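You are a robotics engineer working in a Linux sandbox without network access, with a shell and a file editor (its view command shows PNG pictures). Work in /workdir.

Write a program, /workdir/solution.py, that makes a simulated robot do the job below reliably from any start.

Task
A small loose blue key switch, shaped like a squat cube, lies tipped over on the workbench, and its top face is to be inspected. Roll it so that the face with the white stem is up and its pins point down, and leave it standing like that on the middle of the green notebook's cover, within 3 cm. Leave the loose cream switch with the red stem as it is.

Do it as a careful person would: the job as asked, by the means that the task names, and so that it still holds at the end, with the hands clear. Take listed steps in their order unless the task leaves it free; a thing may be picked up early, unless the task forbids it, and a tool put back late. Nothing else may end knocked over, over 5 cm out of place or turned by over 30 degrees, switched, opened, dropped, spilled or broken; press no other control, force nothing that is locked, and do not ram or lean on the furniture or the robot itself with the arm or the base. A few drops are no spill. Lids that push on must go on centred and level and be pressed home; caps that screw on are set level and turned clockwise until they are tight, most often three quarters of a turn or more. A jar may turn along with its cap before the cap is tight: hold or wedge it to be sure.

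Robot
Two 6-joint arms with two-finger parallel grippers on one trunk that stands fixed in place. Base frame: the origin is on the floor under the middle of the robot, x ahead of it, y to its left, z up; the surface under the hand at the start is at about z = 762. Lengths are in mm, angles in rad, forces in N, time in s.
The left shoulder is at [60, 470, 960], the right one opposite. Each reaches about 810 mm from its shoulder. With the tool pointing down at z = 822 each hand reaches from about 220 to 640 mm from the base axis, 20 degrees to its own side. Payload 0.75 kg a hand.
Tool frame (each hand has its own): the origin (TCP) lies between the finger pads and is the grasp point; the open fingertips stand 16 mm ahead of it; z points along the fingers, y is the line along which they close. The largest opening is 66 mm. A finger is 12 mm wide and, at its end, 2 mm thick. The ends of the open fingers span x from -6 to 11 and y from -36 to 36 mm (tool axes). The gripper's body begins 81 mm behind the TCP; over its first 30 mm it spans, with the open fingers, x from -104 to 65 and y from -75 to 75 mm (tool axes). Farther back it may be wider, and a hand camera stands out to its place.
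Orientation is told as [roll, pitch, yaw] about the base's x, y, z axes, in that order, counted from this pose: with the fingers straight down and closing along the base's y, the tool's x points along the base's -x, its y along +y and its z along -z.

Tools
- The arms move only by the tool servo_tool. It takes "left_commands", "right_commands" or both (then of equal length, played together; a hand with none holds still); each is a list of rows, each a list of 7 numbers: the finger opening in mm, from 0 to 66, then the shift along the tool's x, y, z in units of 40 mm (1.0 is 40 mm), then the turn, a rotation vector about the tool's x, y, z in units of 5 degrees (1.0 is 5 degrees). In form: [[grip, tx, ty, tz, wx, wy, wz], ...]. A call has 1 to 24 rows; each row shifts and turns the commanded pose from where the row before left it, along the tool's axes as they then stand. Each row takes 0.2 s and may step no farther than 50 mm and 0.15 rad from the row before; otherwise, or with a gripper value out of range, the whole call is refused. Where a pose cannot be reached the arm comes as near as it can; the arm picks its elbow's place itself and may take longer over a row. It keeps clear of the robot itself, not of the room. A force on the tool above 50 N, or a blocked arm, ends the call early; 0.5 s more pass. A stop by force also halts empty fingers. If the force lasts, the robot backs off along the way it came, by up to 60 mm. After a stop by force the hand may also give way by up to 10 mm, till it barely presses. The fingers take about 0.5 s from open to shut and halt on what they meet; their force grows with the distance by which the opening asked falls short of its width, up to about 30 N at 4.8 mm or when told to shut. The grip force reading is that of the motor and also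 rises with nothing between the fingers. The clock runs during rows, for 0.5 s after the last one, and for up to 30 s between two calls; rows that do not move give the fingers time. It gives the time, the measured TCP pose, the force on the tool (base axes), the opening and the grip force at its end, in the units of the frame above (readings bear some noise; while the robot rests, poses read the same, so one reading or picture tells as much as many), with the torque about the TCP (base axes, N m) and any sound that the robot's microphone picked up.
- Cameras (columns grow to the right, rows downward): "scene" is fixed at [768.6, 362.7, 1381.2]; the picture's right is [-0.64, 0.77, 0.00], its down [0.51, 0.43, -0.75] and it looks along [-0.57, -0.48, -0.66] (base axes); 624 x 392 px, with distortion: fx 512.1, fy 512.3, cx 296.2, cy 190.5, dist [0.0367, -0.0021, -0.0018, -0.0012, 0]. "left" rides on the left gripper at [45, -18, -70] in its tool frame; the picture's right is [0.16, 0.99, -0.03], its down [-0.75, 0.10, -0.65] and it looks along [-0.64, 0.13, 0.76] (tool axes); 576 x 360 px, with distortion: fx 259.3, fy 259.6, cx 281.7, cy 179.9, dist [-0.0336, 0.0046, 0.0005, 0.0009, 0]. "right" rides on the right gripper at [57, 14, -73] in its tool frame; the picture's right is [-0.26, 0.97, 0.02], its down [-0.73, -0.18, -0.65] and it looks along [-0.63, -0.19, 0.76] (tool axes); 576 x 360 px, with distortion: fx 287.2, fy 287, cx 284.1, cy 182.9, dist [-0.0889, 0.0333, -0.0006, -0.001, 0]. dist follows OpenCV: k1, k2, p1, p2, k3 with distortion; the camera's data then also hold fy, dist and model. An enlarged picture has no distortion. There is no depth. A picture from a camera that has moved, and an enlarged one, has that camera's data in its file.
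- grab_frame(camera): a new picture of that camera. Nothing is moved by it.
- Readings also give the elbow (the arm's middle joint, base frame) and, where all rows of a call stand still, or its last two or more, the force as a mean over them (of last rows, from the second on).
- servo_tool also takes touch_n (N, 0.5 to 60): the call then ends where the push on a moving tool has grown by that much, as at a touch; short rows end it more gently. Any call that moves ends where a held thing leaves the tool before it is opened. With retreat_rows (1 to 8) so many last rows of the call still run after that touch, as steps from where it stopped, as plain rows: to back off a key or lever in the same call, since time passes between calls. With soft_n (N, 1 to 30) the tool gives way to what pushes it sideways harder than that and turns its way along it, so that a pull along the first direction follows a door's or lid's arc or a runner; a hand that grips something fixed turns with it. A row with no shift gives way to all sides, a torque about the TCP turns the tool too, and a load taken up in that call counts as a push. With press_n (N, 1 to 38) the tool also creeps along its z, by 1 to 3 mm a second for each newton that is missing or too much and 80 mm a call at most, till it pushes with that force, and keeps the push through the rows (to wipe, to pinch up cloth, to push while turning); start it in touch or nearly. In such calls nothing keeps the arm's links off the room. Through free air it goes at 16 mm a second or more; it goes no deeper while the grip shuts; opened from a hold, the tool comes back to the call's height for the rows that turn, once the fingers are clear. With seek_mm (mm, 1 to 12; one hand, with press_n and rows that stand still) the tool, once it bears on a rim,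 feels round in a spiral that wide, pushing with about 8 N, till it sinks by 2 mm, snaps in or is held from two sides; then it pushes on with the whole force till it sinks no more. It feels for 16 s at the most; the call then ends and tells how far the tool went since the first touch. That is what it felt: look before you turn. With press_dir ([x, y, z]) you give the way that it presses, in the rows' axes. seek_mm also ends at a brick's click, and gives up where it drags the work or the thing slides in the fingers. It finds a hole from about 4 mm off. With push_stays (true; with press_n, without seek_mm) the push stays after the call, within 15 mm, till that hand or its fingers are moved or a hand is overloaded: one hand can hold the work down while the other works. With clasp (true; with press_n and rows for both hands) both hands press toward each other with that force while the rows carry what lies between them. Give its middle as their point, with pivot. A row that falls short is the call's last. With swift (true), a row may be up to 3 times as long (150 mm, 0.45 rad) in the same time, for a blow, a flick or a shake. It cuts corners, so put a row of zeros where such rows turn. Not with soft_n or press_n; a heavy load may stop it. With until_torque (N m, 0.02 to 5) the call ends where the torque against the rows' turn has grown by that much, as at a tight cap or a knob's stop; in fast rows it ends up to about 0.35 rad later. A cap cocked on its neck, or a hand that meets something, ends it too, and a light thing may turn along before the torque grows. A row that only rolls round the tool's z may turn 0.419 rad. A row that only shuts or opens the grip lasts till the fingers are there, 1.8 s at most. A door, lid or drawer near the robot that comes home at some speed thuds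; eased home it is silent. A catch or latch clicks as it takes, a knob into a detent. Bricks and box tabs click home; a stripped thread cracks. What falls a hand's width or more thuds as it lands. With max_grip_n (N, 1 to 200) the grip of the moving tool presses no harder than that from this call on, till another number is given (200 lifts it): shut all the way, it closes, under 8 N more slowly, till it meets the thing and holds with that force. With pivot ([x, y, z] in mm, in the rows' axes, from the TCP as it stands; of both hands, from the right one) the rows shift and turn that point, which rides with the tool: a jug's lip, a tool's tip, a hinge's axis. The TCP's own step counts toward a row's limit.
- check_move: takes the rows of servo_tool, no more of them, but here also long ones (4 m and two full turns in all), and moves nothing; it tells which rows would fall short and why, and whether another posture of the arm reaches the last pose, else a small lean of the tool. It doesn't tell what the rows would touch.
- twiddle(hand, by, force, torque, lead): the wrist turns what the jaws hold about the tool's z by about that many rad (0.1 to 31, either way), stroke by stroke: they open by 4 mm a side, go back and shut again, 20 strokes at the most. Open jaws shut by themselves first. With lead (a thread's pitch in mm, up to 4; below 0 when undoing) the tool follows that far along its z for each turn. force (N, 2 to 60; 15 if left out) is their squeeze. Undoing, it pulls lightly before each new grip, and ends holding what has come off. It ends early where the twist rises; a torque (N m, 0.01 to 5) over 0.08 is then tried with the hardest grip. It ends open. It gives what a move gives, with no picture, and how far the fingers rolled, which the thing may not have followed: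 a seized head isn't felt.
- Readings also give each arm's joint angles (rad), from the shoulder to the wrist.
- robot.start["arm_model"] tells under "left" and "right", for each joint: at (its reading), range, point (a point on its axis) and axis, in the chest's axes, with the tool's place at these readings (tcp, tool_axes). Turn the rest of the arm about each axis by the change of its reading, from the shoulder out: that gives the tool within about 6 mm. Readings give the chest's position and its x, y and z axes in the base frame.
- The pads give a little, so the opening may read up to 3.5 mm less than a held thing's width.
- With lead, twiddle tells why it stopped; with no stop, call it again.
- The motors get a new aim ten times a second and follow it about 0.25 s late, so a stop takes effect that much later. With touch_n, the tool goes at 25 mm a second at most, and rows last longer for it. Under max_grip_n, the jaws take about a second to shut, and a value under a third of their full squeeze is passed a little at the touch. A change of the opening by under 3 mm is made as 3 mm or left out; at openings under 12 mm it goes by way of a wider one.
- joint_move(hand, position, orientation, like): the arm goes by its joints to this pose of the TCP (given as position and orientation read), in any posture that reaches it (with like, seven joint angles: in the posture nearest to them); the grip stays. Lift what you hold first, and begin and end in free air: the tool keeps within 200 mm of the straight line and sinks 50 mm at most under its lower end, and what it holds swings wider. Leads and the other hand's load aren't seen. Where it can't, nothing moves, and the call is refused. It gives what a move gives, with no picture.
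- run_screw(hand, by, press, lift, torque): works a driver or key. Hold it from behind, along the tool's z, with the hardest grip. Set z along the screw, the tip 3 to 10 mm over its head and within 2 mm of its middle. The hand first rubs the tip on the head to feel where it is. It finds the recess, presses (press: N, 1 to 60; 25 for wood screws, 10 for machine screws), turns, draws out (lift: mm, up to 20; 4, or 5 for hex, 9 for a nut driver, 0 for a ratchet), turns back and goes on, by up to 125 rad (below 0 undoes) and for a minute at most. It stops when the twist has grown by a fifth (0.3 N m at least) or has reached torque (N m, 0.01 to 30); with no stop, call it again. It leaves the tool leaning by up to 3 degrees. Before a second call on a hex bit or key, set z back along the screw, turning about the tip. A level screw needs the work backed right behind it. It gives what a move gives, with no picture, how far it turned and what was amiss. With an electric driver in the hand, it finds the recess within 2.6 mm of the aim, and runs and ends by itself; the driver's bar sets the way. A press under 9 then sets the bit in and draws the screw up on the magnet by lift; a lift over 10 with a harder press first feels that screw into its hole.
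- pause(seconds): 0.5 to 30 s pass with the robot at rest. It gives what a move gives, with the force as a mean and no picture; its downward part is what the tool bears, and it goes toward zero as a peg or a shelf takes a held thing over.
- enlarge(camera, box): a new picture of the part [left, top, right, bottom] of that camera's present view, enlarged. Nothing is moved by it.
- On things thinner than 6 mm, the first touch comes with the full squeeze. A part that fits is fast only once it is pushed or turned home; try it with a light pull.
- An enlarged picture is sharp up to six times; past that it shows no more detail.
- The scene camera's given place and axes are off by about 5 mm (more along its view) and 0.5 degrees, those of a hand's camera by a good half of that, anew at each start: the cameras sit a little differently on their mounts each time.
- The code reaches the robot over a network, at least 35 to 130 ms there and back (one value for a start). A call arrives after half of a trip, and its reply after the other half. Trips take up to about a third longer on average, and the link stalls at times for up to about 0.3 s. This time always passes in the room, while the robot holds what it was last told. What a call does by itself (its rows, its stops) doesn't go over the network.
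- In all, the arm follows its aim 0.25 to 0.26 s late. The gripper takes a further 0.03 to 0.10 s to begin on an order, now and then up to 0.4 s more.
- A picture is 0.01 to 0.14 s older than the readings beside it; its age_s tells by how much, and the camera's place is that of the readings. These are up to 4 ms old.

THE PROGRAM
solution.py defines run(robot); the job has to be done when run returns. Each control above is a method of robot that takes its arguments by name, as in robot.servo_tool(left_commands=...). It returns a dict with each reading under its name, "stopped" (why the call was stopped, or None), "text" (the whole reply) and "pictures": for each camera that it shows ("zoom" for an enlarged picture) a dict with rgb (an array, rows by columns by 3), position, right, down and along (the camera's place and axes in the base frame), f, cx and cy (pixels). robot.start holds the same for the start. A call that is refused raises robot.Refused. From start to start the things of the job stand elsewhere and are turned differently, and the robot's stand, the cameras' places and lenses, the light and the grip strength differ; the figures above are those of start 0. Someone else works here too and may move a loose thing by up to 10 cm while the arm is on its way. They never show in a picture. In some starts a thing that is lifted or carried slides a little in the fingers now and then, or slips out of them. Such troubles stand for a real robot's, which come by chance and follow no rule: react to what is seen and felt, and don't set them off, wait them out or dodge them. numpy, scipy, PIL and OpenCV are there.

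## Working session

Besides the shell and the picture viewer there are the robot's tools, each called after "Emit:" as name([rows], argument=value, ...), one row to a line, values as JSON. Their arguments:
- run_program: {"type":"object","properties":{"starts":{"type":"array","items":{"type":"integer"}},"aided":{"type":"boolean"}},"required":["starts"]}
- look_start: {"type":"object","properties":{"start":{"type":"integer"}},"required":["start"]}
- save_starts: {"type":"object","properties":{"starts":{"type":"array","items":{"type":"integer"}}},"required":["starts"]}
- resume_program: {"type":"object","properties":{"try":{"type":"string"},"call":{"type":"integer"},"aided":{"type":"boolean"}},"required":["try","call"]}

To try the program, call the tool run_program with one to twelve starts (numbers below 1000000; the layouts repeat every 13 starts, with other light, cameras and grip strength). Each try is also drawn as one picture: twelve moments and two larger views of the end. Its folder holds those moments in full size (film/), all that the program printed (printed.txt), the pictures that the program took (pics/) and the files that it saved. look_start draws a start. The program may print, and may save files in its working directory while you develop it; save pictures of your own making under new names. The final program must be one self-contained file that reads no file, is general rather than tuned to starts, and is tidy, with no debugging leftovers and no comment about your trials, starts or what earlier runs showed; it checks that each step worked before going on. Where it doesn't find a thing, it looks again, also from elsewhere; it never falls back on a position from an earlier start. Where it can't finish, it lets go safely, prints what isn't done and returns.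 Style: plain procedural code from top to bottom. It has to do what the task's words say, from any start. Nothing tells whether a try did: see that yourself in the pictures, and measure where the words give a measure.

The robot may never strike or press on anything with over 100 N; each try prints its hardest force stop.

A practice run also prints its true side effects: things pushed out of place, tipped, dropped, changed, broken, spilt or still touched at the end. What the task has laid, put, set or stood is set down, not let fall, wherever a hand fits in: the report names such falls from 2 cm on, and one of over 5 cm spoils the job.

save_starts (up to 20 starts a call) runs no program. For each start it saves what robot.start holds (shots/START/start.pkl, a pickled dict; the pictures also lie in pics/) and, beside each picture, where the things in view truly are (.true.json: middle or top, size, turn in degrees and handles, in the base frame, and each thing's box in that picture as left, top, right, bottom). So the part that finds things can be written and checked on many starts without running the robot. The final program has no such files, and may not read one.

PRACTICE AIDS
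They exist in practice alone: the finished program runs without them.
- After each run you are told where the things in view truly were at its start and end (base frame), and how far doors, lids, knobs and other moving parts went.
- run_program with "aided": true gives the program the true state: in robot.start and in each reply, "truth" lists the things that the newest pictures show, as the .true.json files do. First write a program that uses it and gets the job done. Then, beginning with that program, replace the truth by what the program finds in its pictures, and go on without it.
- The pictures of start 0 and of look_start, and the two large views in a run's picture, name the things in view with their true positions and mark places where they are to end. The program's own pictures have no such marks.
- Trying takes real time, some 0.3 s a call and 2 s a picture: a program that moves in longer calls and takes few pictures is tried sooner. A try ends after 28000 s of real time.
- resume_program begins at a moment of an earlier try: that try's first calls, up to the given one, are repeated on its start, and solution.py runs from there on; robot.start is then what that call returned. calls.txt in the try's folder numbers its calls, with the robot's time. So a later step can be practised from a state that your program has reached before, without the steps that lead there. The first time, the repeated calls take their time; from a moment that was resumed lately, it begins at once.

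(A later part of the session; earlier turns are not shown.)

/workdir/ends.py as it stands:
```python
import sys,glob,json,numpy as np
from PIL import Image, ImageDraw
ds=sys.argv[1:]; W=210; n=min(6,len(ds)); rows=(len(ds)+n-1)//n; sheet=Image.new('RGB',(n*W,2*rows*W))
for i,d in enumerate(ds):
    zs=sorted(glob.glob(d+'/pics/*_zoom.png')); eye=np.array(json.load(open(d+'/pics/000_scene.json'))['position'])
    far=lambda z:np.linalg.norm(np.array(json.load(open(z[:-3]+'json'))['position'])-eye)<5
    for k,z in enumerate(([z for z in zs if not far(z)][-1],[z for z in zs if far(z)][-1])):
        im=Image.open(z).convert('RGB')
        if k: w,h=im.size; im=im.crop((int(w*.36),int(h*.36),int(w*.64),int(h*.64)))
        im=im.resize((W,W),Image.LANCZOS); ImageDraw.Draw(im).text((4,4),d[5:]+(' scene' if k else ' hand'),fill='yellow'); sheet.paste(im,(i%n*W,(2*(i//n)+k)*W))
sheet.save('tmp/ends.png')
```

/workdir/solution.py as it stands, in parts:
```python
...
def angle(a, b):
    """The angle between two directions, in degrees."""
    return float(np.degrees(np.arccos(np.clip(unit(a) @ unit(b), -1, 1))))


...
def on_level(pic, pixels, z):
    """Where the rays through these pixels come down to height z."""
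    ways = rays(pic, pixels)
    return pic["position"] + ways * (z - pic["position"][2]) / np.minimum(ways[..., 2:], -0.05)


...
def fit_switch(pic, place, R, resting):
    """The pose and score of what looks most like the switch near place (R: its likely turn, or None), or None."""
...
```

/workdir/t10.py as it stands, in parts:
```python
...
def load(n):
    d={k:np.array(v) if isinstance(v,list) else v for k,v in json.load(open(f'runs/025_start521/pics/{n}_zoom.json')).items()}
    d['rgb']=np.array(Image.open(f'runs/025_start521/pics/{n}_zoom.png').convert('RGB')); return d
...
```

Emit:
run_program(starts=[7021,7022,7023,7024,7025,7026,7027,7028,7029,7030,7031,7032], aided=false)

```text
start 7021: the program ran to its end; ended at 65 s after 54 calls; force stops 0; side effects: none; picture: runs/027_start7021/film.png
truly, at the start (base frame, mm): spare low key switch middle [515.0, 79.0, 758.0], turned -30.0 degrees; notebook middle [364.0, -121.0, 759.0], turned 17.0 degrees; key stem middle [424.0, 164.0, 769.0], slid to -0.0 (shut 0.0, open 4.0); spare key switch middle [424.0, 164.0, 760.0], turned -38.0 degrees; key stem middle [513.0, 76.0, 764.0], slid to -0.0 (shut 0.0, open 3.0); row wire middle [562.0, 83.0, 756.0], turned -94.0 degrees; row wire middle [572.0, 85.0, 756.0], turned -94.0 degrees; row four number one low key switch middle [554.0, 30.0, 768.0], turned 39.0 degrees; row four number two low key switch middle [568.0, 42.0, 768.0], turned 39.0 degrees; row wire middle [592.0, 115.0, 756.0], turned -94.0 degrees; row four number three low key switch middle [582.0, 53.0, 768.0], turned 39.0 degrees; row four number four low key switch middle [596.0, 65.0, 768.0], turned 39.0 degrees; row three number one key switch middle [572.0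, 22.0, 767.0], turned 39.0 degrees; row four number five low key switch middle [610.0, 76.0, 768.0], turned 39.0 degrees; row three number two key switch middle [594.0, 39.0, 767.0], turned 39.0 degrees; row one number one key switch middle [588.0, -13.0, 767.0], turned 39.0 degrees
truly, at the end (base frame, mm): spare low key switch middle [363.0, -111.0, 771.0], turned 18.0 degrees; notebook middle [364.0, -121.0, 759.0], turned 17.0 degrees; alcohol bottle cap middle [460.0, -483.0, 871.0], turned -103.0 degrees; alcohol bottle middle [460.0, -483.0, 814.0], turned -103.0 degrees; key stem middle [424.0, 164.0, 769.0], slid to -0.0 (shut 0.0, open 4.0); spare key switch middle [424.0, 164.0, 760.0], turned -38.0 degrees; black test lead middle [610.0, -444.0, 760.0]; red test lead middle [605.0, -550.0, 760.0]; key stem middle [363.0, -112.0, 777.0], slid to -0.0 (shut 0.0, open 3.0); diode tray middle [614.0, -279.0, 760.0], turned -94.0 degrees
truly, parts that move: key stem slides from 0 (shut) to 4 (open) mm: -0 at the start, -0 to -0 on the way, -0 at the end; key stem slides from 0 (shut) to 3 (open) mm: -0 at the start, -0 to -0 on the way, -0 at the end
The blue switch stands, stem up, on the middle of the notebook's cover.

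start 7022: the program ran to its end; ended at 63 s after 51 calls; force stops 0; side effects: none; picture: runs/027_start7022/film.png
truly, at the start (base frame, mm): spare low key switch middle [302.0, -162.0, 763.0], turned 152.0 degrees; notebook middle [422.0, -328.0, 764.0], turned -19.0 degrees; key stem middle [302.0, -162.0, 769.0], slid to -0.0 (shut 0.0, open 3.0); alcohol bottle cap middle [423.0, -563.0, 876.0], turned 9.0 degrees; alcohol bottle middle [423.0, -563.0, 819.0], turned 9.0 degrees; spare key switch middle [449.0, 141.0, 765.0], turned -47.0 degrees; black test lead middle [650.0, -481.0, 765.0]; row four number one low key switch middle [634.0, -37.0, 773.0], turned 81.0 degrees; row four number two low key switch middle [637.0, -19.0, 773.0], turned 81.0 degrees; row four number three low key switch middle [639.0, -1.0, 773.0], turned 81.0 degrees; row four number four low key switch middle [642.0, 17.0, 773.0], turned 81.0 degrees; row three number one key switch middle [653.0, -31.0, 772.0], turned 81.0 degrees; row four number five low key switch middle [645.0, 35.0, 773.0], turned 81.0 degrees; red test lead middle [619.0, -617.0, 765.0]; row three number two key switch middle [658.0, -4.0, 772.0], turned 81.0 degrees; row four number six low key switch middle [648.0, 53.0, 773.0], turned 81.0 degrees
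truly, at the end (base frame, mm): spare low key switch middle [422.0, -333.0, 776.0], turned 152.0 degrees; notebook middle [422.0, -328.0, 764.0], turned -19.0 degrees; alcohol bottle middle [423.0, -563.0, 819.0], turned 9.0 degrees; key stem middle [422.0, -332.0, 782.0], slid to -0.0 (shut 0.0, open 3.0); spare key switch middle [449.0, 141.0, 765.0], turned -47.0 degrees
truly, parts that move: key stem slides from 0 (shut) to 3 (open) mm: -0 at the start, -0 to -0 on the way, -0 at the end
The blue switch stands, stem up, on the middle of the notebook's cover.

start 7023: the program ran to its end; ended at 77 s after 68 calls; force stops 0; side effects: none; picture: runs/027_start7023/film.png
truly, at the start (base frame, mm): spare low key switch middle [376.0, 219.0, 757.0], turned -16.0 degrees; notebook middle [396.0, -26.0, 759.0], turned 62.0 degrees; alcohol bottle cap middle [511.0, 422.0, 871.0], turned -125.0 degrees; alcohol bottle middle [511.0, 422.0, 814.0], turned -125.0 degrees; key stem middle [421.0, 184.0, 768.0], slid to -0.0 (shut 0.0, open 4.0); spare key switch middle [421.0, 184.0, 760.0], turned -97.0 degrees; row four number twelve low key switch middle [639.0, 207.0, 768.0], turned 83.0 degrees; row four number eleven low key switch middle [637.0, 189.0, 768.0], turned 83.0 degrees; row three number eleven key switch middle [657.0, 205.0, 766.0], turned 83.0 degrees; row four number ten low key switch middle [635.0, 171.0, 768.0], turned 83.0 degrees; row three number ten key switch middle [655.0, 187.0, 766.0], turned 83.0 degrees; row four number nine low key switch middle [633.0, 153.0, 768.0], turned 83.0 degrees; row three number nine key switch middle [653.0, 169.0, 766.0], turned 83.0 degrees; iron stand middle [697.0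, 444.0, 779.0], turned -88.0 degrees; row wire middle [601.0, 127.0, 756.0], turned -88.0 degrees; row four number eight low key switch middle [631.0, 134.0, 768.0], turned 83.0 degrees
truly, at the end (base frame, mm): spare low key switch middle [404.0, -32.0, 771.0], turned -104.0 degrees; notebook middle [396.0, -26.0, 759.0], turned 62.0 degrees; alcohol bottle cap middle [511.0, 422.0, 871.0], turned -125.0 degrees; alcohol bottle middle [511.0, 422.0, 814.0], turned -125.0 degrees; spare key switch middle [421.0, 184.0, 760.0], turned -97.0 degrees
truly, parts that move: key stem slides from 0 (shut) to 4 (open) mm: -0 at the start, -0 to -0 on the way, -0 at the end; key stem slides from 0 (shut) to 3 (open) mm: -0 at the start, -0 to -0 on the way, -0 at the end
The blue switch stands, stem up, on the middle of the notebook's cover.

start 7024: the program ran to its end; ended at 125 s after 115 calls; force stops 0; side effects: none; picture: runs/027_start7024/film.png
truly, at the start (base frame, mm): spare low key switch middle [593.0, 115.0, 774.0], turned -112.0 degrees; notebook middle [509.0, -122.0, 776.0], turned 43.0 degrees; spare key switch middle [479.0, 246.0, 777.0], turned -109.0 degrees; key stem middle [590.0, 116.0, 780.0], slid to -0.0 (shut 0.0, open 3.0); row four number twelve low key switch middle [642.0, 262.0, 785.0], turned 120.0 degrees; row four number eleven low key switch middle [651.0, 246.0, 785.0], turned 120.0 degrees; row four number ten low key switch middle [660.0, 230.0, 785.0], turned 120.0 degrees; row four number nine low key switch middle [669.0, 214.0, 785.0], turned 120.0 degrees; row three number eleven key switch middle [658.0, 271.0, 783.0], turned 120.0 degrees; row three number ten key switch middle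 [667.0, 255.0, 783.0], turned 120.0 degrees; row four number eight low key switch middle [678.0, 199.0, 785.0], turned 120.0 degrees; row three number nine key switch middle [676.0, 239.0, 783.0], turned 120.0 degrees; row four number seven low key switch middle [687.0, 183.0, 785.0], turned 120.0 degrees; row three number eight key switch middle [685.0, 224.0, 783.0], turned 120.0 degrees; row two number eleven key switch middle [676.0, 276.0, 783.0], turned 120.0 degrees; row three number seven key switch middle [694.0, 208.0, 783.0], turned 120.0 degrees
truly, at the end (base frame, mm): spare low key switch middle [510.0, -122.0, 787.0], turned -127.0 degrees; notebook middle [509.0, -122.0, 776.0], turned 43.0 degrees; alcohol bottle cap middle [579.0, -430.0, 888.0], turned -153.0 degrees; alcohol bottle middle [579.0, -430.0, 831.0], turned -153.0 degrees; spare key switch middle [479.0, 246.0, 777.0], turned -109.0 degrees
truly, parts that move: key stem slides from 0 (shut) to 3 (open) mm: -0 at the start, -0 to -0 on the way, -0 at the end; row four number seven key stem slides from 0 (shut) to 3 (open) mm: -0 at the start, -0 to -0 on the way, -0 at the end
The blue switch stands, stem up, on the middle of the notebook's cover.

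start 7025: the program ran to its end; ended at 71 s after 69 calls; force stops 0; side effects: none; picture: runs/027_start7025/film.png
truly, at the start (base frame, mm): spare low key switch middle [284.0, -11.0, 771.0], turned -33.0 degrees; notebook middle [327.0, -249.0, 773.0], turned -1.0 degrees; spare key switch middle [416.0, 142.0, 774.0], turned -74.0 degrees; row four number one low key switch middle [552.0, 11.0, 782.0], turned 42.0 degrees; row four number two low key switch middle [566.0, 23.0, 782.0], turned 42.0 degrees; row three number one key switch middle [571.0, 4.0, 780.0], turned 42.0 degrees; row four number three low key switch middle [580.0, 36.0, 782.0], turned 42.0 degrees; alcohol bottle cap middle [392.0, -616.0, 885.0], turned -129.0 degrees; row two number one key switch middle [580.0, -13.0, 780.0], turned 42.0 degrees; row three number two key switch middle [592.0, 22.0, 780.0], turned 42.0 degrees; row one number one key switch middle [589.0, -30.0, 780.0], turned 42.0 degrees; row four number four low key switch middle [593.0, 48.0, 782.0], turned 42.0 degrees; row two number two key switch middle [597.0, 2.0, 780.0], turned 42.0 degrees; row one number two key switch middle [603.0, -17.0, 780.0], turned 42.0 degrees; row three number three key switch middle [605.0, 34.0, 780.0], turned 42.0 degrees; row four number five low key switch middle [607.0, 60.0, 782.0], turned 42.0 degrees
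truly, at the end (base frame, mm): spare low key switch middle [342.0, -249.0, 785.0], turned -31.0 degrees; notebook middle [327.0, -249.0, 773.0], turned -1.0 degrees; alcohol bottle cap middle [392.0, -616.0, 885.0], turned -129.0 degrees; alcohol bottle middle [392.0, -616.0, 828.0], turned -129.0 degrees; key stem middle [342.0, -250.0, 791.0], slid to -0.0 (shut 0.0, open 3.0); black test lead middle [551.0, -461.0, 774.0]; red test lead middle [555.0, -604.0, 774.0]; spare key switch middle [416.0, 142.0, 774.0], turned -74.0 degrees; test lead plug middle [668.0, -518.0, 808.0], turned -96.0 degrees; test lead plug middle [665.0, -548.0, 808.0], turned -96.0 degrees; soldering iron cord middle [662.0, 498.0, 772.0]; diode tray middle [621.0, -303.0, 773.0], turned -89.0 degrees
truly, parts that move: key stem slides from 0 (shut) to 3 (open) mm: -0 at the start, -0 to -0 on the way, -0 at the end; key stem slides from 0 (shut) to 4 (open) mm: -0 at the start, -0 to -0 on the way, -0 at the end
The blue switch stands, stem up, on the middle of the notebook's cover.

start 7026: the program ran to its end; ended at 125 s after 111 calls; force stops 0; side effects: none; picture: runs/027_start7026/film.png
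truly, at the start (base frame, mm): spare low key switch middle [407.0, 141.0, 764.0], turned 89.0 degrees; notebook middle [359.0, -139.0, 765.0], turned -32.0 degrees; key stem middle [408.0, 141.0, 770.0], slid to -0.0 (shut 0.0, open 3.0); row four number one low key switch middle [561.0, 311.0, 774.0], turned 48.0 degrees; red test lead middle [605.0, -258.0, 766.0]; row three number one key switch middle [581.0, 306.0, 772.0], turned 48.0 degrees; row four number two low key switch middle [574.0, 325.0, 774.0], turned 48.0 degrees; row two number one key switch middle [592.0, 290.0, 772.0], turned 48.0 degrees; black test lead middle [632.0, -137.0, 766.0]; row one number one key switch middle [602.0, 275.0, 773.0], turned 48.0 degrees; key stem middle [423.0, 448.0, 774.0], slid to -0.0 (shut 0.0, open 4.0); row four number three low key switch middle [586.0, 339.0, 774.0], turned 48.0 degrees; spare key switch middle [423.0, 448.0, 766.0], turned -141.0 degrees; row one number two key switch middle [615.0, 288.0, 773.0], turned 48.0 degrees; row two number two key switch middle [607.0, 307.0, 772.0], turned 48.0 degrees; row three number two key switch middle [600.0, 326.0, 772.0], turned 48.0 degrees
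truly, at the end (base frame, mm): spare low key switch middle [358.0, -148.0, 777.0], turned -46.0 degrees; notebook middle [359.0, -139.0, 765.0], turned -32.0 degrees; key stem middle [423.0, 448.0, 774.0], slid to -0.0 (shut 0.0, open 4.0); alcohol bottle cap middle [508.0, -453.0, 877.0], turned -179.0 degrees; spare key switch middle [423.0, 448.0, 766.0], turned -141.0 degrees; alcohol bottle middle [508.0, -453.0, 820.0], turned -179.0 degrees; key stem middle [358.0, -148.0, 783.0], slid to -0.0 (shut 0.0, open 3.0); row four number one low key switch middle [561.0, 311.0, 774.0], turned 48.0 degrees; row four number two low key switch middle [574.0, 325.0, 774.0], turned 48.0 degrees; row four number three low key switch middle [586.0, 339.0, 774.0], turned 48.0 degrees; row four number four low key switch middle [598.0, 352.0, 774.0], turned 48.0 degrees; row three number one key switch middle [581.0, 306.0, 772.0], turned 48.0 degrees; row four number five low key switch middle [611.0, 366.0, 774.0], turned 48.0 degrees; row three number two key switch middle [600.0, 326.0, 772.0], turned 48.0 degrees; row four number six low key switch middle [623.0, 379.0, 774.0], turned 48.0 degrees; row three number three key switch middle [612.0, 340.0, 772.0], turned 48.0 degrees
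truly, parts that move: key stem slides from 0 (shut) to 3 (open) mm: -0 at the start, -0 to -0 on the way, -0 at the end; key stem slides from 0 (shut) to 4 (open) mm: -0 at the start, -0 to -0 on the way, -0 at the end
The blue switch stands, stem up, on the middle of the notebook's cover.

start 7027: the program ran to its end; ended at 144 s after 121 calls; force stops 0; side effects: none; picture: runs/027_start7027/film.png
truly, at the start (base frame, mm): spare low key switch middle [584.0, 110.0, 762.0], turned 96.0 degrees; notebook middle [437.0, -157.0, 763.0], turned 156.0 degrees; alcohol bottle middle [531.0, -419.0, 818.0], turned 176.0 degrees; soldering iron cord middle [712.0, 616.0, 761.0]; socket block switch middle [740.0, 922.0, 809.0], turned to 13.0 degrees (shut -13.0, open 13.0)
truly, at the end (base frame, mm): spare low key switch middle [433.0, -157.0, 775.0], turned 95.0 degrees; notebook middle [437.0, -157.0, 763.0], turned 156.0 degrees; alcohol bottle cap middle [531.0, -419.0, 875.0], turned 176.0 degrees; alcohol bottle middle [531.0, -419.0, 818.0], turned 176.0 degrees; spare key switch middle [487.0, 234.0, 764.0], turned -104.0 degrees; key stem middle [433.0, -157.0, 781.0], slid to -0.0 (shut 0.0, open 3.0)
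truly, parts that move: socket block switch turns from -13 (shut) to 13 (open) degrees: 13 at the start, 13 to 13 on the way, 13 at the end; key stem slides from 0 (shut) to 3 (open) mm: -0 at the start, -0 to -0 on the way, -0 at the end; row four number three key stem slides from 0 (shut) to 3 (open) mm: -0 at the start, -0 to -0 on the way, -0 at the end; row four number four key stem slides from 0 (shut) to 3 (open) mm: -0 at the start, -0 to -0 on the way, -0 at the end
The blue switch stands, stem up, on the middle of the notebook's cover.

start 7028: the program ran to its end; ended at 131 s after 106 calls; force stops 0; side effects: none; picture: runs/027_start7028/film.png
truly, at the start (base frame, mm): spare low key switch middle [482.0, 203.0, 768.0], turned 155.0 degrees; notebook middle [404.0, -90.0, 769.0], turned 104.0 degrees; key stem middle [373.0, 315.0, 778.0], slid to -0.0 (shut 0.0, open 4.0); spare key switch middle [373.0, 315.0, 770.0], turned -123.0 degrees; key stem middle [482.0, 203.0, 774.0], slid to -0.0 (shut 0.0, open 3.0); row four number eight low key switch middle [576.0, 269.0, 778.0], turned 104.0 degrees; row four number seven low key switch middle [581.0, 252.0, 778.0], turned 104.0 degrees; row four number nine low key switch middle [572.0, 287.0, 778.0], turned 104.0 degrees; row four number six low key switch middle [585.0, 234.0, 778.0], turned 104.0 degrees; row four number ten low key switch middle [568.0, 305.0, 778.0], turned 104.0 degrees; row four number five low key switch middle [590.0, 216.0, 778.0], turned 104.0 degrees; row four number eleven low key switch middle [563.0, 323.0, 778.0], turned 104.0 degrees; row four number four low key switch middle [594.0, 198.0, 778.0], turned 104.0 degrees; row four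 number twelve low key switch middle [559.0, 340.0, 778.0], turned 104.0 degrees; row four number three low key switch middle [598.0, 181.0, 778.0], turned 104.0 degrees; row three number seven key switch middle [594.0, 274.0, 776.0], turned 104.0 degrees
truly, at the end (base frame, mm): spare low key switch middle [402.0, -91.0, 781.0], turned 154.0 degrees; notebook middle [404.0, -90.0, 769.0], turned 104.0 degrees; key stem middle [373.0, 315.0, 778.0], slid to -0.0 (shut 0.0, open 4.0); spare key switch middle [373.0, 315.0, 770.0], turned -123.0 degrees; alcohol bottle cap middle [536.0, -422.0, 881.0], turned 146.0 degrees; alcohol bottle middle [536.0, -422.0, 824.0], turned 146.0 degrees; row four number twelve low key switch middle [559.0, 340.0, 778.0], turned 104.0 degrees; row four number eleven low key switch middle [563.0, 323.0, 778.0], turned 104.0 degrees; row three number eleven key switch middle [576.0, 345.0, 776.0], turned 104.0 degrees; row four number ten low key switch middle [568.0, 305.0, 778.0], turned 104.0 degrees; row three number ten key switch middle [581.0, 327.0, 776.0], turned 104.0 degrees; row two number eleven key switch middle [595.0, 345.0, 776.0], turned 104.0 degrees; row four number nine low key switch middle [572.0, 287.0, 778.0], turned 104.0 degrees; row three number nine key switch middle [585.0, 309.0, 776.0], turned 104.0 degrees; row two number ten key switch middle [601.0, 323.0, 776.0], turned 104.0 degrees; row four number eight low key switch middle [576.0, 269.0, 778.0], turned 104.0 degrees
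truly, parts that move: key stem slides from 0 (shut) to 4 (open) mm: -0 at the start, -0 to -0 on the way, -0 at the end; key stem slides from 0 (shut) to 3 (open) mm: -0 at the start, -0 to -0 on the way, -0 at the end
The blue switch stands, stem up, on the middle of the notebook's cover.

start 7029: the program ran to its end; ended at 134 s after 128 calls; force stops 0; side effects: none; picture: runs/027_start7029/film.png
truly, at the start (base frame, mm): spare low key switch middle [428.0, 115.0, 760.0], turned 177.0 degrees; notebook middle [351.0, -159.0, 761.0], turned -140.0 degrees; key stem middle [428.0, 115.0, 766.0], slid to -0.0 (shut 0.0, open 3.0); key stem middle [373.0, 252.0, 771.0], slid to -0.0 (shut 0.0, open 4.0); spare key switch middle [373.0, 252.0, 762.0], turned -113.0 degrees; row four number one low key switch middle [563.0, 110.0, 770.0], turned 70.0 degrees; row four number two low key switch middle [569.0, 127.0, 770.0], turned 70.0 degrees; row four number three low key switch middle [575.0, 144.0, 770.0], turned 70.0 degrees; row three number one key switch middle [583.0, 112.0, 769.0], turned 70.0 degrees; row four number four low key switch middle [581.0, 161.0, 770.0], turned 70.0 degrees; row three number two key switch middle [592.0, 138.0, 769.0], turned 70.0 degrees; row two number one key switch middle [599.0, 101.0, 769.0], turned 70.0 degrees; row four number five low key switch middle [587.0, 179.0, 770.0], turned 70.0 degrees; row three number three key switch middle [598.0, 155.0, 769.0], turned 70.0 degrees; row two number two key switch middle [607.0, 123.0, 769.0], turned 70.0 degrees; black test lead middle [632.0, -307.0, 762.0]
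truly, at the end (base frame, mm): spare low key switch middle [349.0, -167.0, 773.0], turned 176.0 degrees; notebook middle [351.0, -158.0, 761.0], turned -140.0 degrees; alcohol bottle cap middle [466.0, -493.0, 873.0], turned -15.0 degrees; alcohol bottle middle [466.0, -493.0, 816.0], turned -15.0 degrees; key stem middle [373.0, 252.0, 771.0], slid to -0.0 (shut 0.0, open 4.0); spare key switch middle [373.0, 252.0, 762.0], turned -113.0 degrees; key stem middle [350.0, -167.0, 779.0], slid to -0.0 (shut 0.0, open 3.0); red test lead middle [641.0, -495.0, 762.0]; iron stand middle [644.0, 537.0, 780.0], turned -87.0 degrees; soldering iron cord middle [602.0, 649.0, 760.0]; row four number eleven low key switch middle [624.0, 282.0, 770.0], turned 70.0 degrees; black test lead middle [632.0, -307.0, 762.0]; row four number ten low key switch middle [618.0, 265.0, 770.0], turned 70.0 degrees; row four number nine low key switch middle [612.0, 247.0, 770.0], turned 70.0 degrees
truly, parts that move: key stem slides from 0 (shut) to 3 (open) mm: -0 at the start, -0 to -0 on the way, -0 at the end; key stem slides from 0 (shut) to 4 (open) mm: -0 at the start, -0 to -0 on the way, -0 at the end
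The blue switch stands, stem up, on the middle of the notebook's cover.

start 7030: the program ran to its end; ended at 112 s after 114 calls; force stops 0; side effects: none; picture: runs/027_start7030/film.png
truly, at the start (base frame, mm): spare low key switch middle [269.0, -148.0, 758.0], turned 28.0 degrees; notebook middle [308.0, -380.0, 759.0], turned 173.0 degrees; alcohol bottle cap middle [319.0, -605.0, 871.0], turned -9.0 degrees; key stem middle [269.0, -148.0, 764.0], slid to -0.0 (shut 0.0, open 3.0); alcohol bottle middle [319.0, -605.0, 814.0], turned -9.0 degrees; spare key switch middle [393.0, 204.0, 760.0], turned -34.0 degrees; black test lead middle [570.0, -398.0, 760.0]; row four number one low key switch middle [559.0, 40.0, 768.0], turned 57.0 degrees; row four number two low key switch middle [569.0, 55.0, 768.0], turned 57.0 degrees; row three number one key switch middle [580.0, 38.0, 766.0], turned 57.0 degrees; row four number three low key switch middle [579.0, 71.0, 768.0], turned 57.0 degrees; row two number one key switch middle [593.0, 23.0, 766.0], turned 57.0 degrees; row four number four low key switch middle [589.0, 86.0, 768.0], turned 57.0 degrees; row three number two key switch middle [595.0, 61.0, 766.0], turned 57.0 degrees; red test lead middle [568.0, -532.0, 760.0]; row one number one key switch middle [605.0, 10.0, 766.0], turned 57.0 degrees
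truly, at the end (base frame, mm): spare low key switch middle [314.0, -387.0, 771.0], turned -76.0 degrees; notebook middle [308.0, -380.0, 759.0], turned 173.0 degrees; alcohol bottle cap middle [319.0, -605.0, 871.0], turned -9.0 degrees; alcohol bottle middle [319.0, -605.0, 814.0], turned -9.0 degrees; key stem middle [314.0, -387.0, 777.0], slid to -0.0 (shut 0.0, open 3.0); red test lead middle [568.0, -532.0, 760.0]; spare key switch middle [393.0, 204.0, 760.0], turned -34.0 degrees; black test lead middle [570.0, -398.0, 760.0]; test lead plug middle [680.0, -491.0, 794.0], turned -94.0 degrees; test lead plug middle [682.0, -461.0, 794.0], turned -94.0 degrees
truly, parts that move: key stem slides from 0 (shut) to 3 (open) mm: -0 at the start, -0 to -0 on the way, -0 at the end; multimeter dial turns from 0 (shut) to 120 (open) degrees: 0 at the start, 0 to 0 on the way, 0 at the end
The blue switch stands, stem up, on the middle of the notebook's cover.

start 7031: the program ran to its end; ended at 60 s after 51 calls; force stops 0; side effects: none; picture: runs/027_start7031/film.png
truly, at the start (base frame, mm): spare low key switch middle [394.0, -27.0, 759.0], turned 32.0 degrees; notebook middle [456.0, -298.0, 760.0], turned 21.0 degrees; alcohol bottle cap middle [404.0, -552.0, 872.0], turned 136.0 degrees; alcohol bottle middle [404.0, -552.0, 815.0], turned 136.0 degrees; black test lead middle [651.0, -385.0, 761.0]; key stem middle [395.0, -30.0, 765.0], slid to -0.0 (shut 0.0, open 3.0); red test lead middle [685.0, -529.0, 761.0]; test lead plug middle [772.0, -462.0, 795.0], turned -93.0 degrees; test lead plug middle [771.0, -492.0, 795.0], turned -93.0 degrees; spare key switch middle [483.0, 191.0, 761.0], turned -48.0 degrees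; flux brush middle [662.0, -673.0, 762.0], turned 35.0 degrees; diode tray middle [726.0, -234.0, 761.0], turned -93.0 degrees; test probe middle [794.0, -318.0, 760.0], turned -4.0 degrees; multimeter dial middle [822.0, -479.0, 790.0], turned to 0.0 degrees (shut 0.0, open 120.0); row four number one low key switch middle [623.0, 73.0, 769.0], turned 32.0 degrees; multimeter middle [834.0, -480.0, 773.0], turned -93.0 degrees
truly, at the end (base frame, mm): spare low key switch middle [455.0, -298.0, 772.0], turned -72.0 degrees; notebook middle [456.0, -298.0, 760.0], turned 21.0 degrees; alcohol bottle cap middle [404.0, -552.0, 872.0], turned 136.0 degrees; alcohol bottle middle [404.0, -552.0, 815.0], turned 136.0 degrees; key stem middle [455.0, -298.0, 778.0], slid to -0.0 (shut 0.0, open 3.0); spare key switch middle [483.0, 191.0, 761.0], turned -48.0 degrees; black test lead middle [651.0, -385.0, 761.0]
truly, parts that move: key stem slides from 0 (shut) to 3 (open) mm: -0 at the start, -0 to -0 on the way, -0 at the end; multimeter dial turns from 0 (shut) to 120 (open) degrees: 0 at the start, 0 to 0 on the way, 0 at the end
The blue switch stands, stem up, on the middle of the notebook's cover.

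start 7032: the program ran to its end; ended at 59 s after 49 calls; force stops 0; side effects: none; picture: runs/027_start7032/film.png
truly, at the start (base frame, mm): spare low key switch middle [254.0, 100.0, 767.0], turned -21.0 degrees; notebook middle [327.0, -162.0, 768.0], turned 88.0 degrees; key stem middle [346.0, 121.0, 778.0], slid to -0.0 (shut 0.0, open 4.0); spare key switch middle [346.0, 121.0, 769.0], turned -34.0 degrees; row wire middle [508.0, 49.0, 765.0], turned -87.0 degrees; row four number one low key switch middle [507.0, -13.0, 777.0], turned 48.0 degrees; row wire middle [518.0, 52.0, 765.0], turned -87.0 degrees; row four number two low key switch middle [519.0, 1.0, 777.0], turned 48.0 degrees; row wire middle [526.0, 73.0, 765.0], turned -87.0 degrees; row four number three low key switch middle [531.0, 14.0, 777.0], turned 48.0 degrees; row wire middle [535.0, 84.0, 765.0], turned -87.0 degrees; row one number one key switch middle [548.0, -50.0, 776.0], turned 48.0 degrees; row four number four low key switch middle [543.0, 28.0, 777.0], turned 48.0 degrees; row two number one key switch middle [537.0, -34.0, 776.0], turned 48.0 degrees; row three number one key switch middle [526.0, -18.0, 776.0], turned 48.0 degrees; row four number five low key switch middle [555.0, 42.0, 777.0], turned 48.0 degrees
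truly, at the end (base frame, mm): spare low key switch middle [327.0, -164.0, 780.0], turned -20.0 degrees; notebook middle [327.0, -162.0, 768.0], turned 88.0 degrees; alcohol bottle cap middle [484.0, -493.0, 880.0], turned -97.0 degrees; alcohol bottle middle [484.0, -493.0, 823.0], turned -97.0 degrees; soldering iron cord middle [548.0, 492.0, 767.0]; key stem middle [327.0, -164.0, 786.0], slid to -0.0 (shut 0.0, open 3.0); iron stand middle [616.0, 391.0, 786.0], turned -87.0 degrees; key stem middle [346.0, 121.0, 778.0], slid to -0.0 (shut 0.0, open 4.0); black test lead middle [626.0, -430.0, 769.0]; spare key switch middle [346.0, 121.0, 769.0], turned -34.0 degrees; red test lead middle [607.0, -603.0, 769.0]
truly, parts that move: key stem slides from 0 (shut) to 4 (open) mm: -0 at the start, -0 to -0 on the way, -0 at the end; key stem slides from 0 (shut) to 3 (open) mm: -0 at the start, -0 to -0 on the way, -0 at the end
The blue switch stands, stem up, on the middle of the notebook's cover.
```

```bash
cd /workdir && export OMP_NUM_THREADS=1 && python3 - <<'EOF'
import glob,json,numpy as np,solution as S
from PIL import Image
for d in sorted(glob.glob('runs/027_*')):
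    eye=np.array(json.load(open(d+'/pics/000_scene.json'))['position']); out=[]
    for z in sorted(glob.glob(d+'/pics/*_zoom.png')):
        p={k:np.array(v) if isinstance(v,list) else v for k,v in json.load(open(z[:-3]+'json')).items()}
        if np.linalg.norm(p['position']-eye)>5: continue
        p['rgb']=np.array(Image.open(z).convert('RGB')); place=S.on_level(p,np.array(p['rgb'].shape[1::-1])/2,775)
        f=S.fit_switch(p,place,None,True)
        if f and f['score']>0.48: out.append('(%d,%d) tilt %d'%(*place[:2],S.angle(f['R'][:,2],S.UP)))
    print(d[5:],' -> '.join(out))
EOF
python3 ends.py runs/027_*; md5sum solution.py runs/027_start7032/solution.py
```

```text
027_start7021 (525,91) tilt 25 -> (369,-106) tilt 1
027_start7022 (288,-169) tilt 2 -> (419,-333) tilt 1
027_start7023 (372,206) tilt 2 -> (398,-28) tilt 1
027_start7024 (587,102) tilt 25 -> (382,-20) tilt 2 -> (496,-134) tilt 2
027_start7025 (284,0) tilt 27 -> (327,-238) tilt 2
027_start7026 (424,138) tilt 2 -> (325,17) tilt 2 -> (362,-146) tilt 2
027_start7027 (564,101) tilt 25 -> (395,11) tilt 2 -> (424,-156) tilt 0
027_start7028 (480,207) tilt 2 -> (304,30) tilt 27 -> (388,-105) tilt 4
027_start7029 (437,88) tilt 3 -> (323,-12) tilt 3 -> (357,-173) tilt 2
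027_start7030 (282,-153) tilt 2 -> (302,-376) tilt 26 -> (308,-374) tilt 1
027_start7031 (405,-28) tilt 26 -> (455,-299) tilt 1
027_start7032 (246,90) tilt 2 -> (334,-161) tilt 3
ecd7974b2f635f63fbe1bdc7c54f279b  solution.py
ecd7974b2f635f63fbe1bdc7c54f279b  runs/027_start7032/solution.py
```

View /workdir/tmp/ends.png

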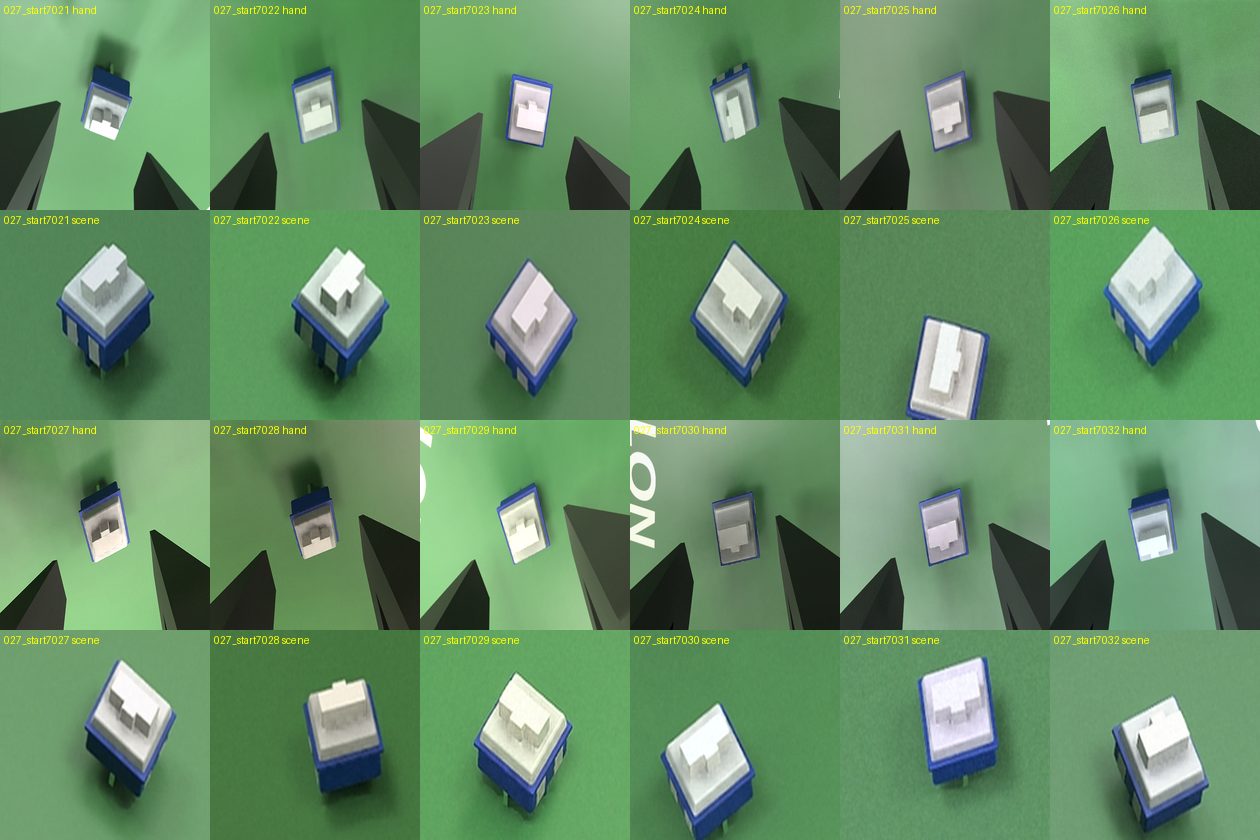

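View /workdir/runs/027_start7030/film.png

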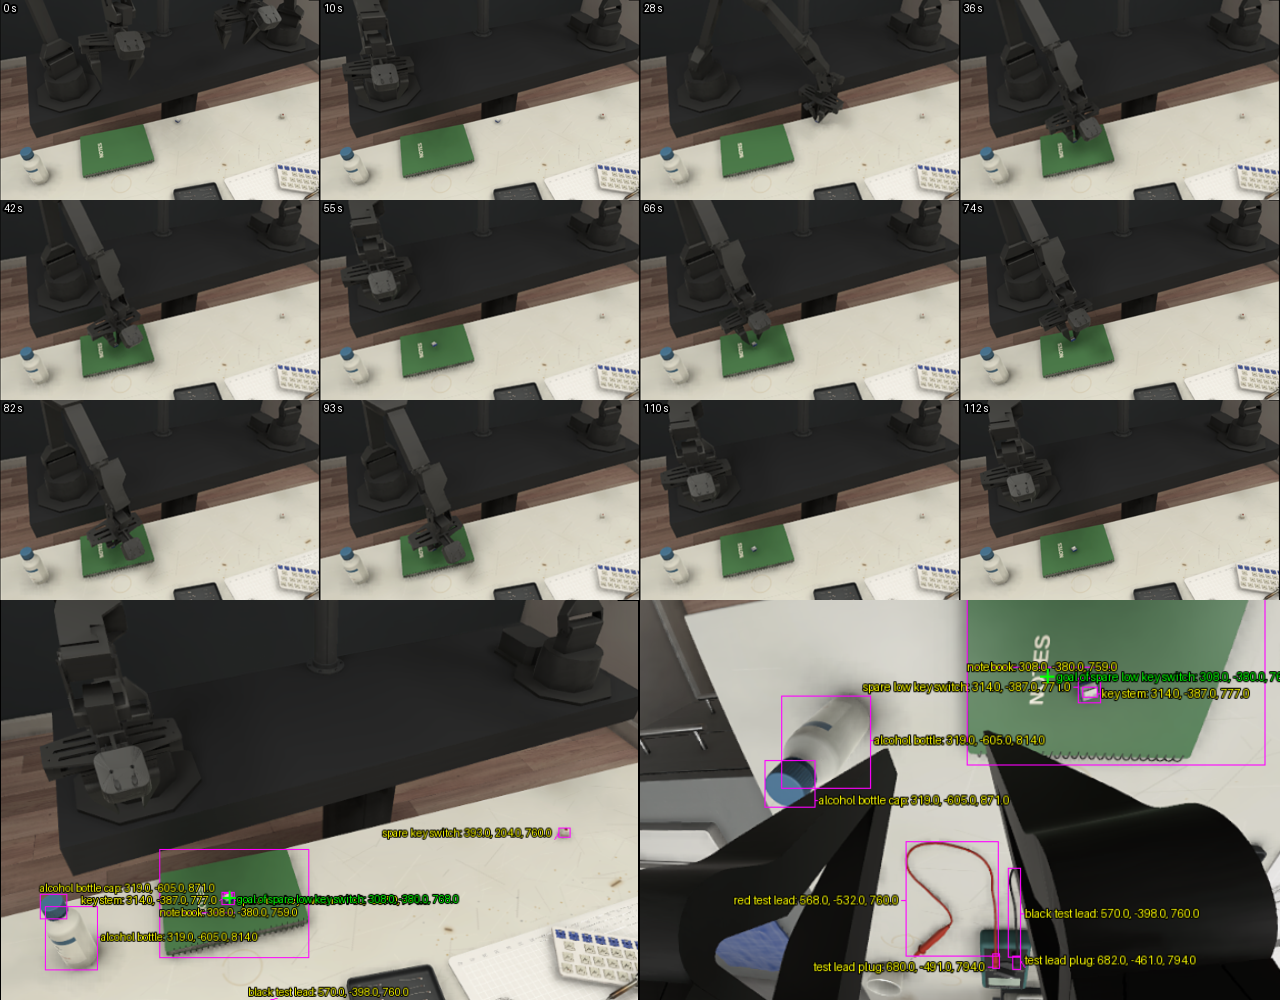

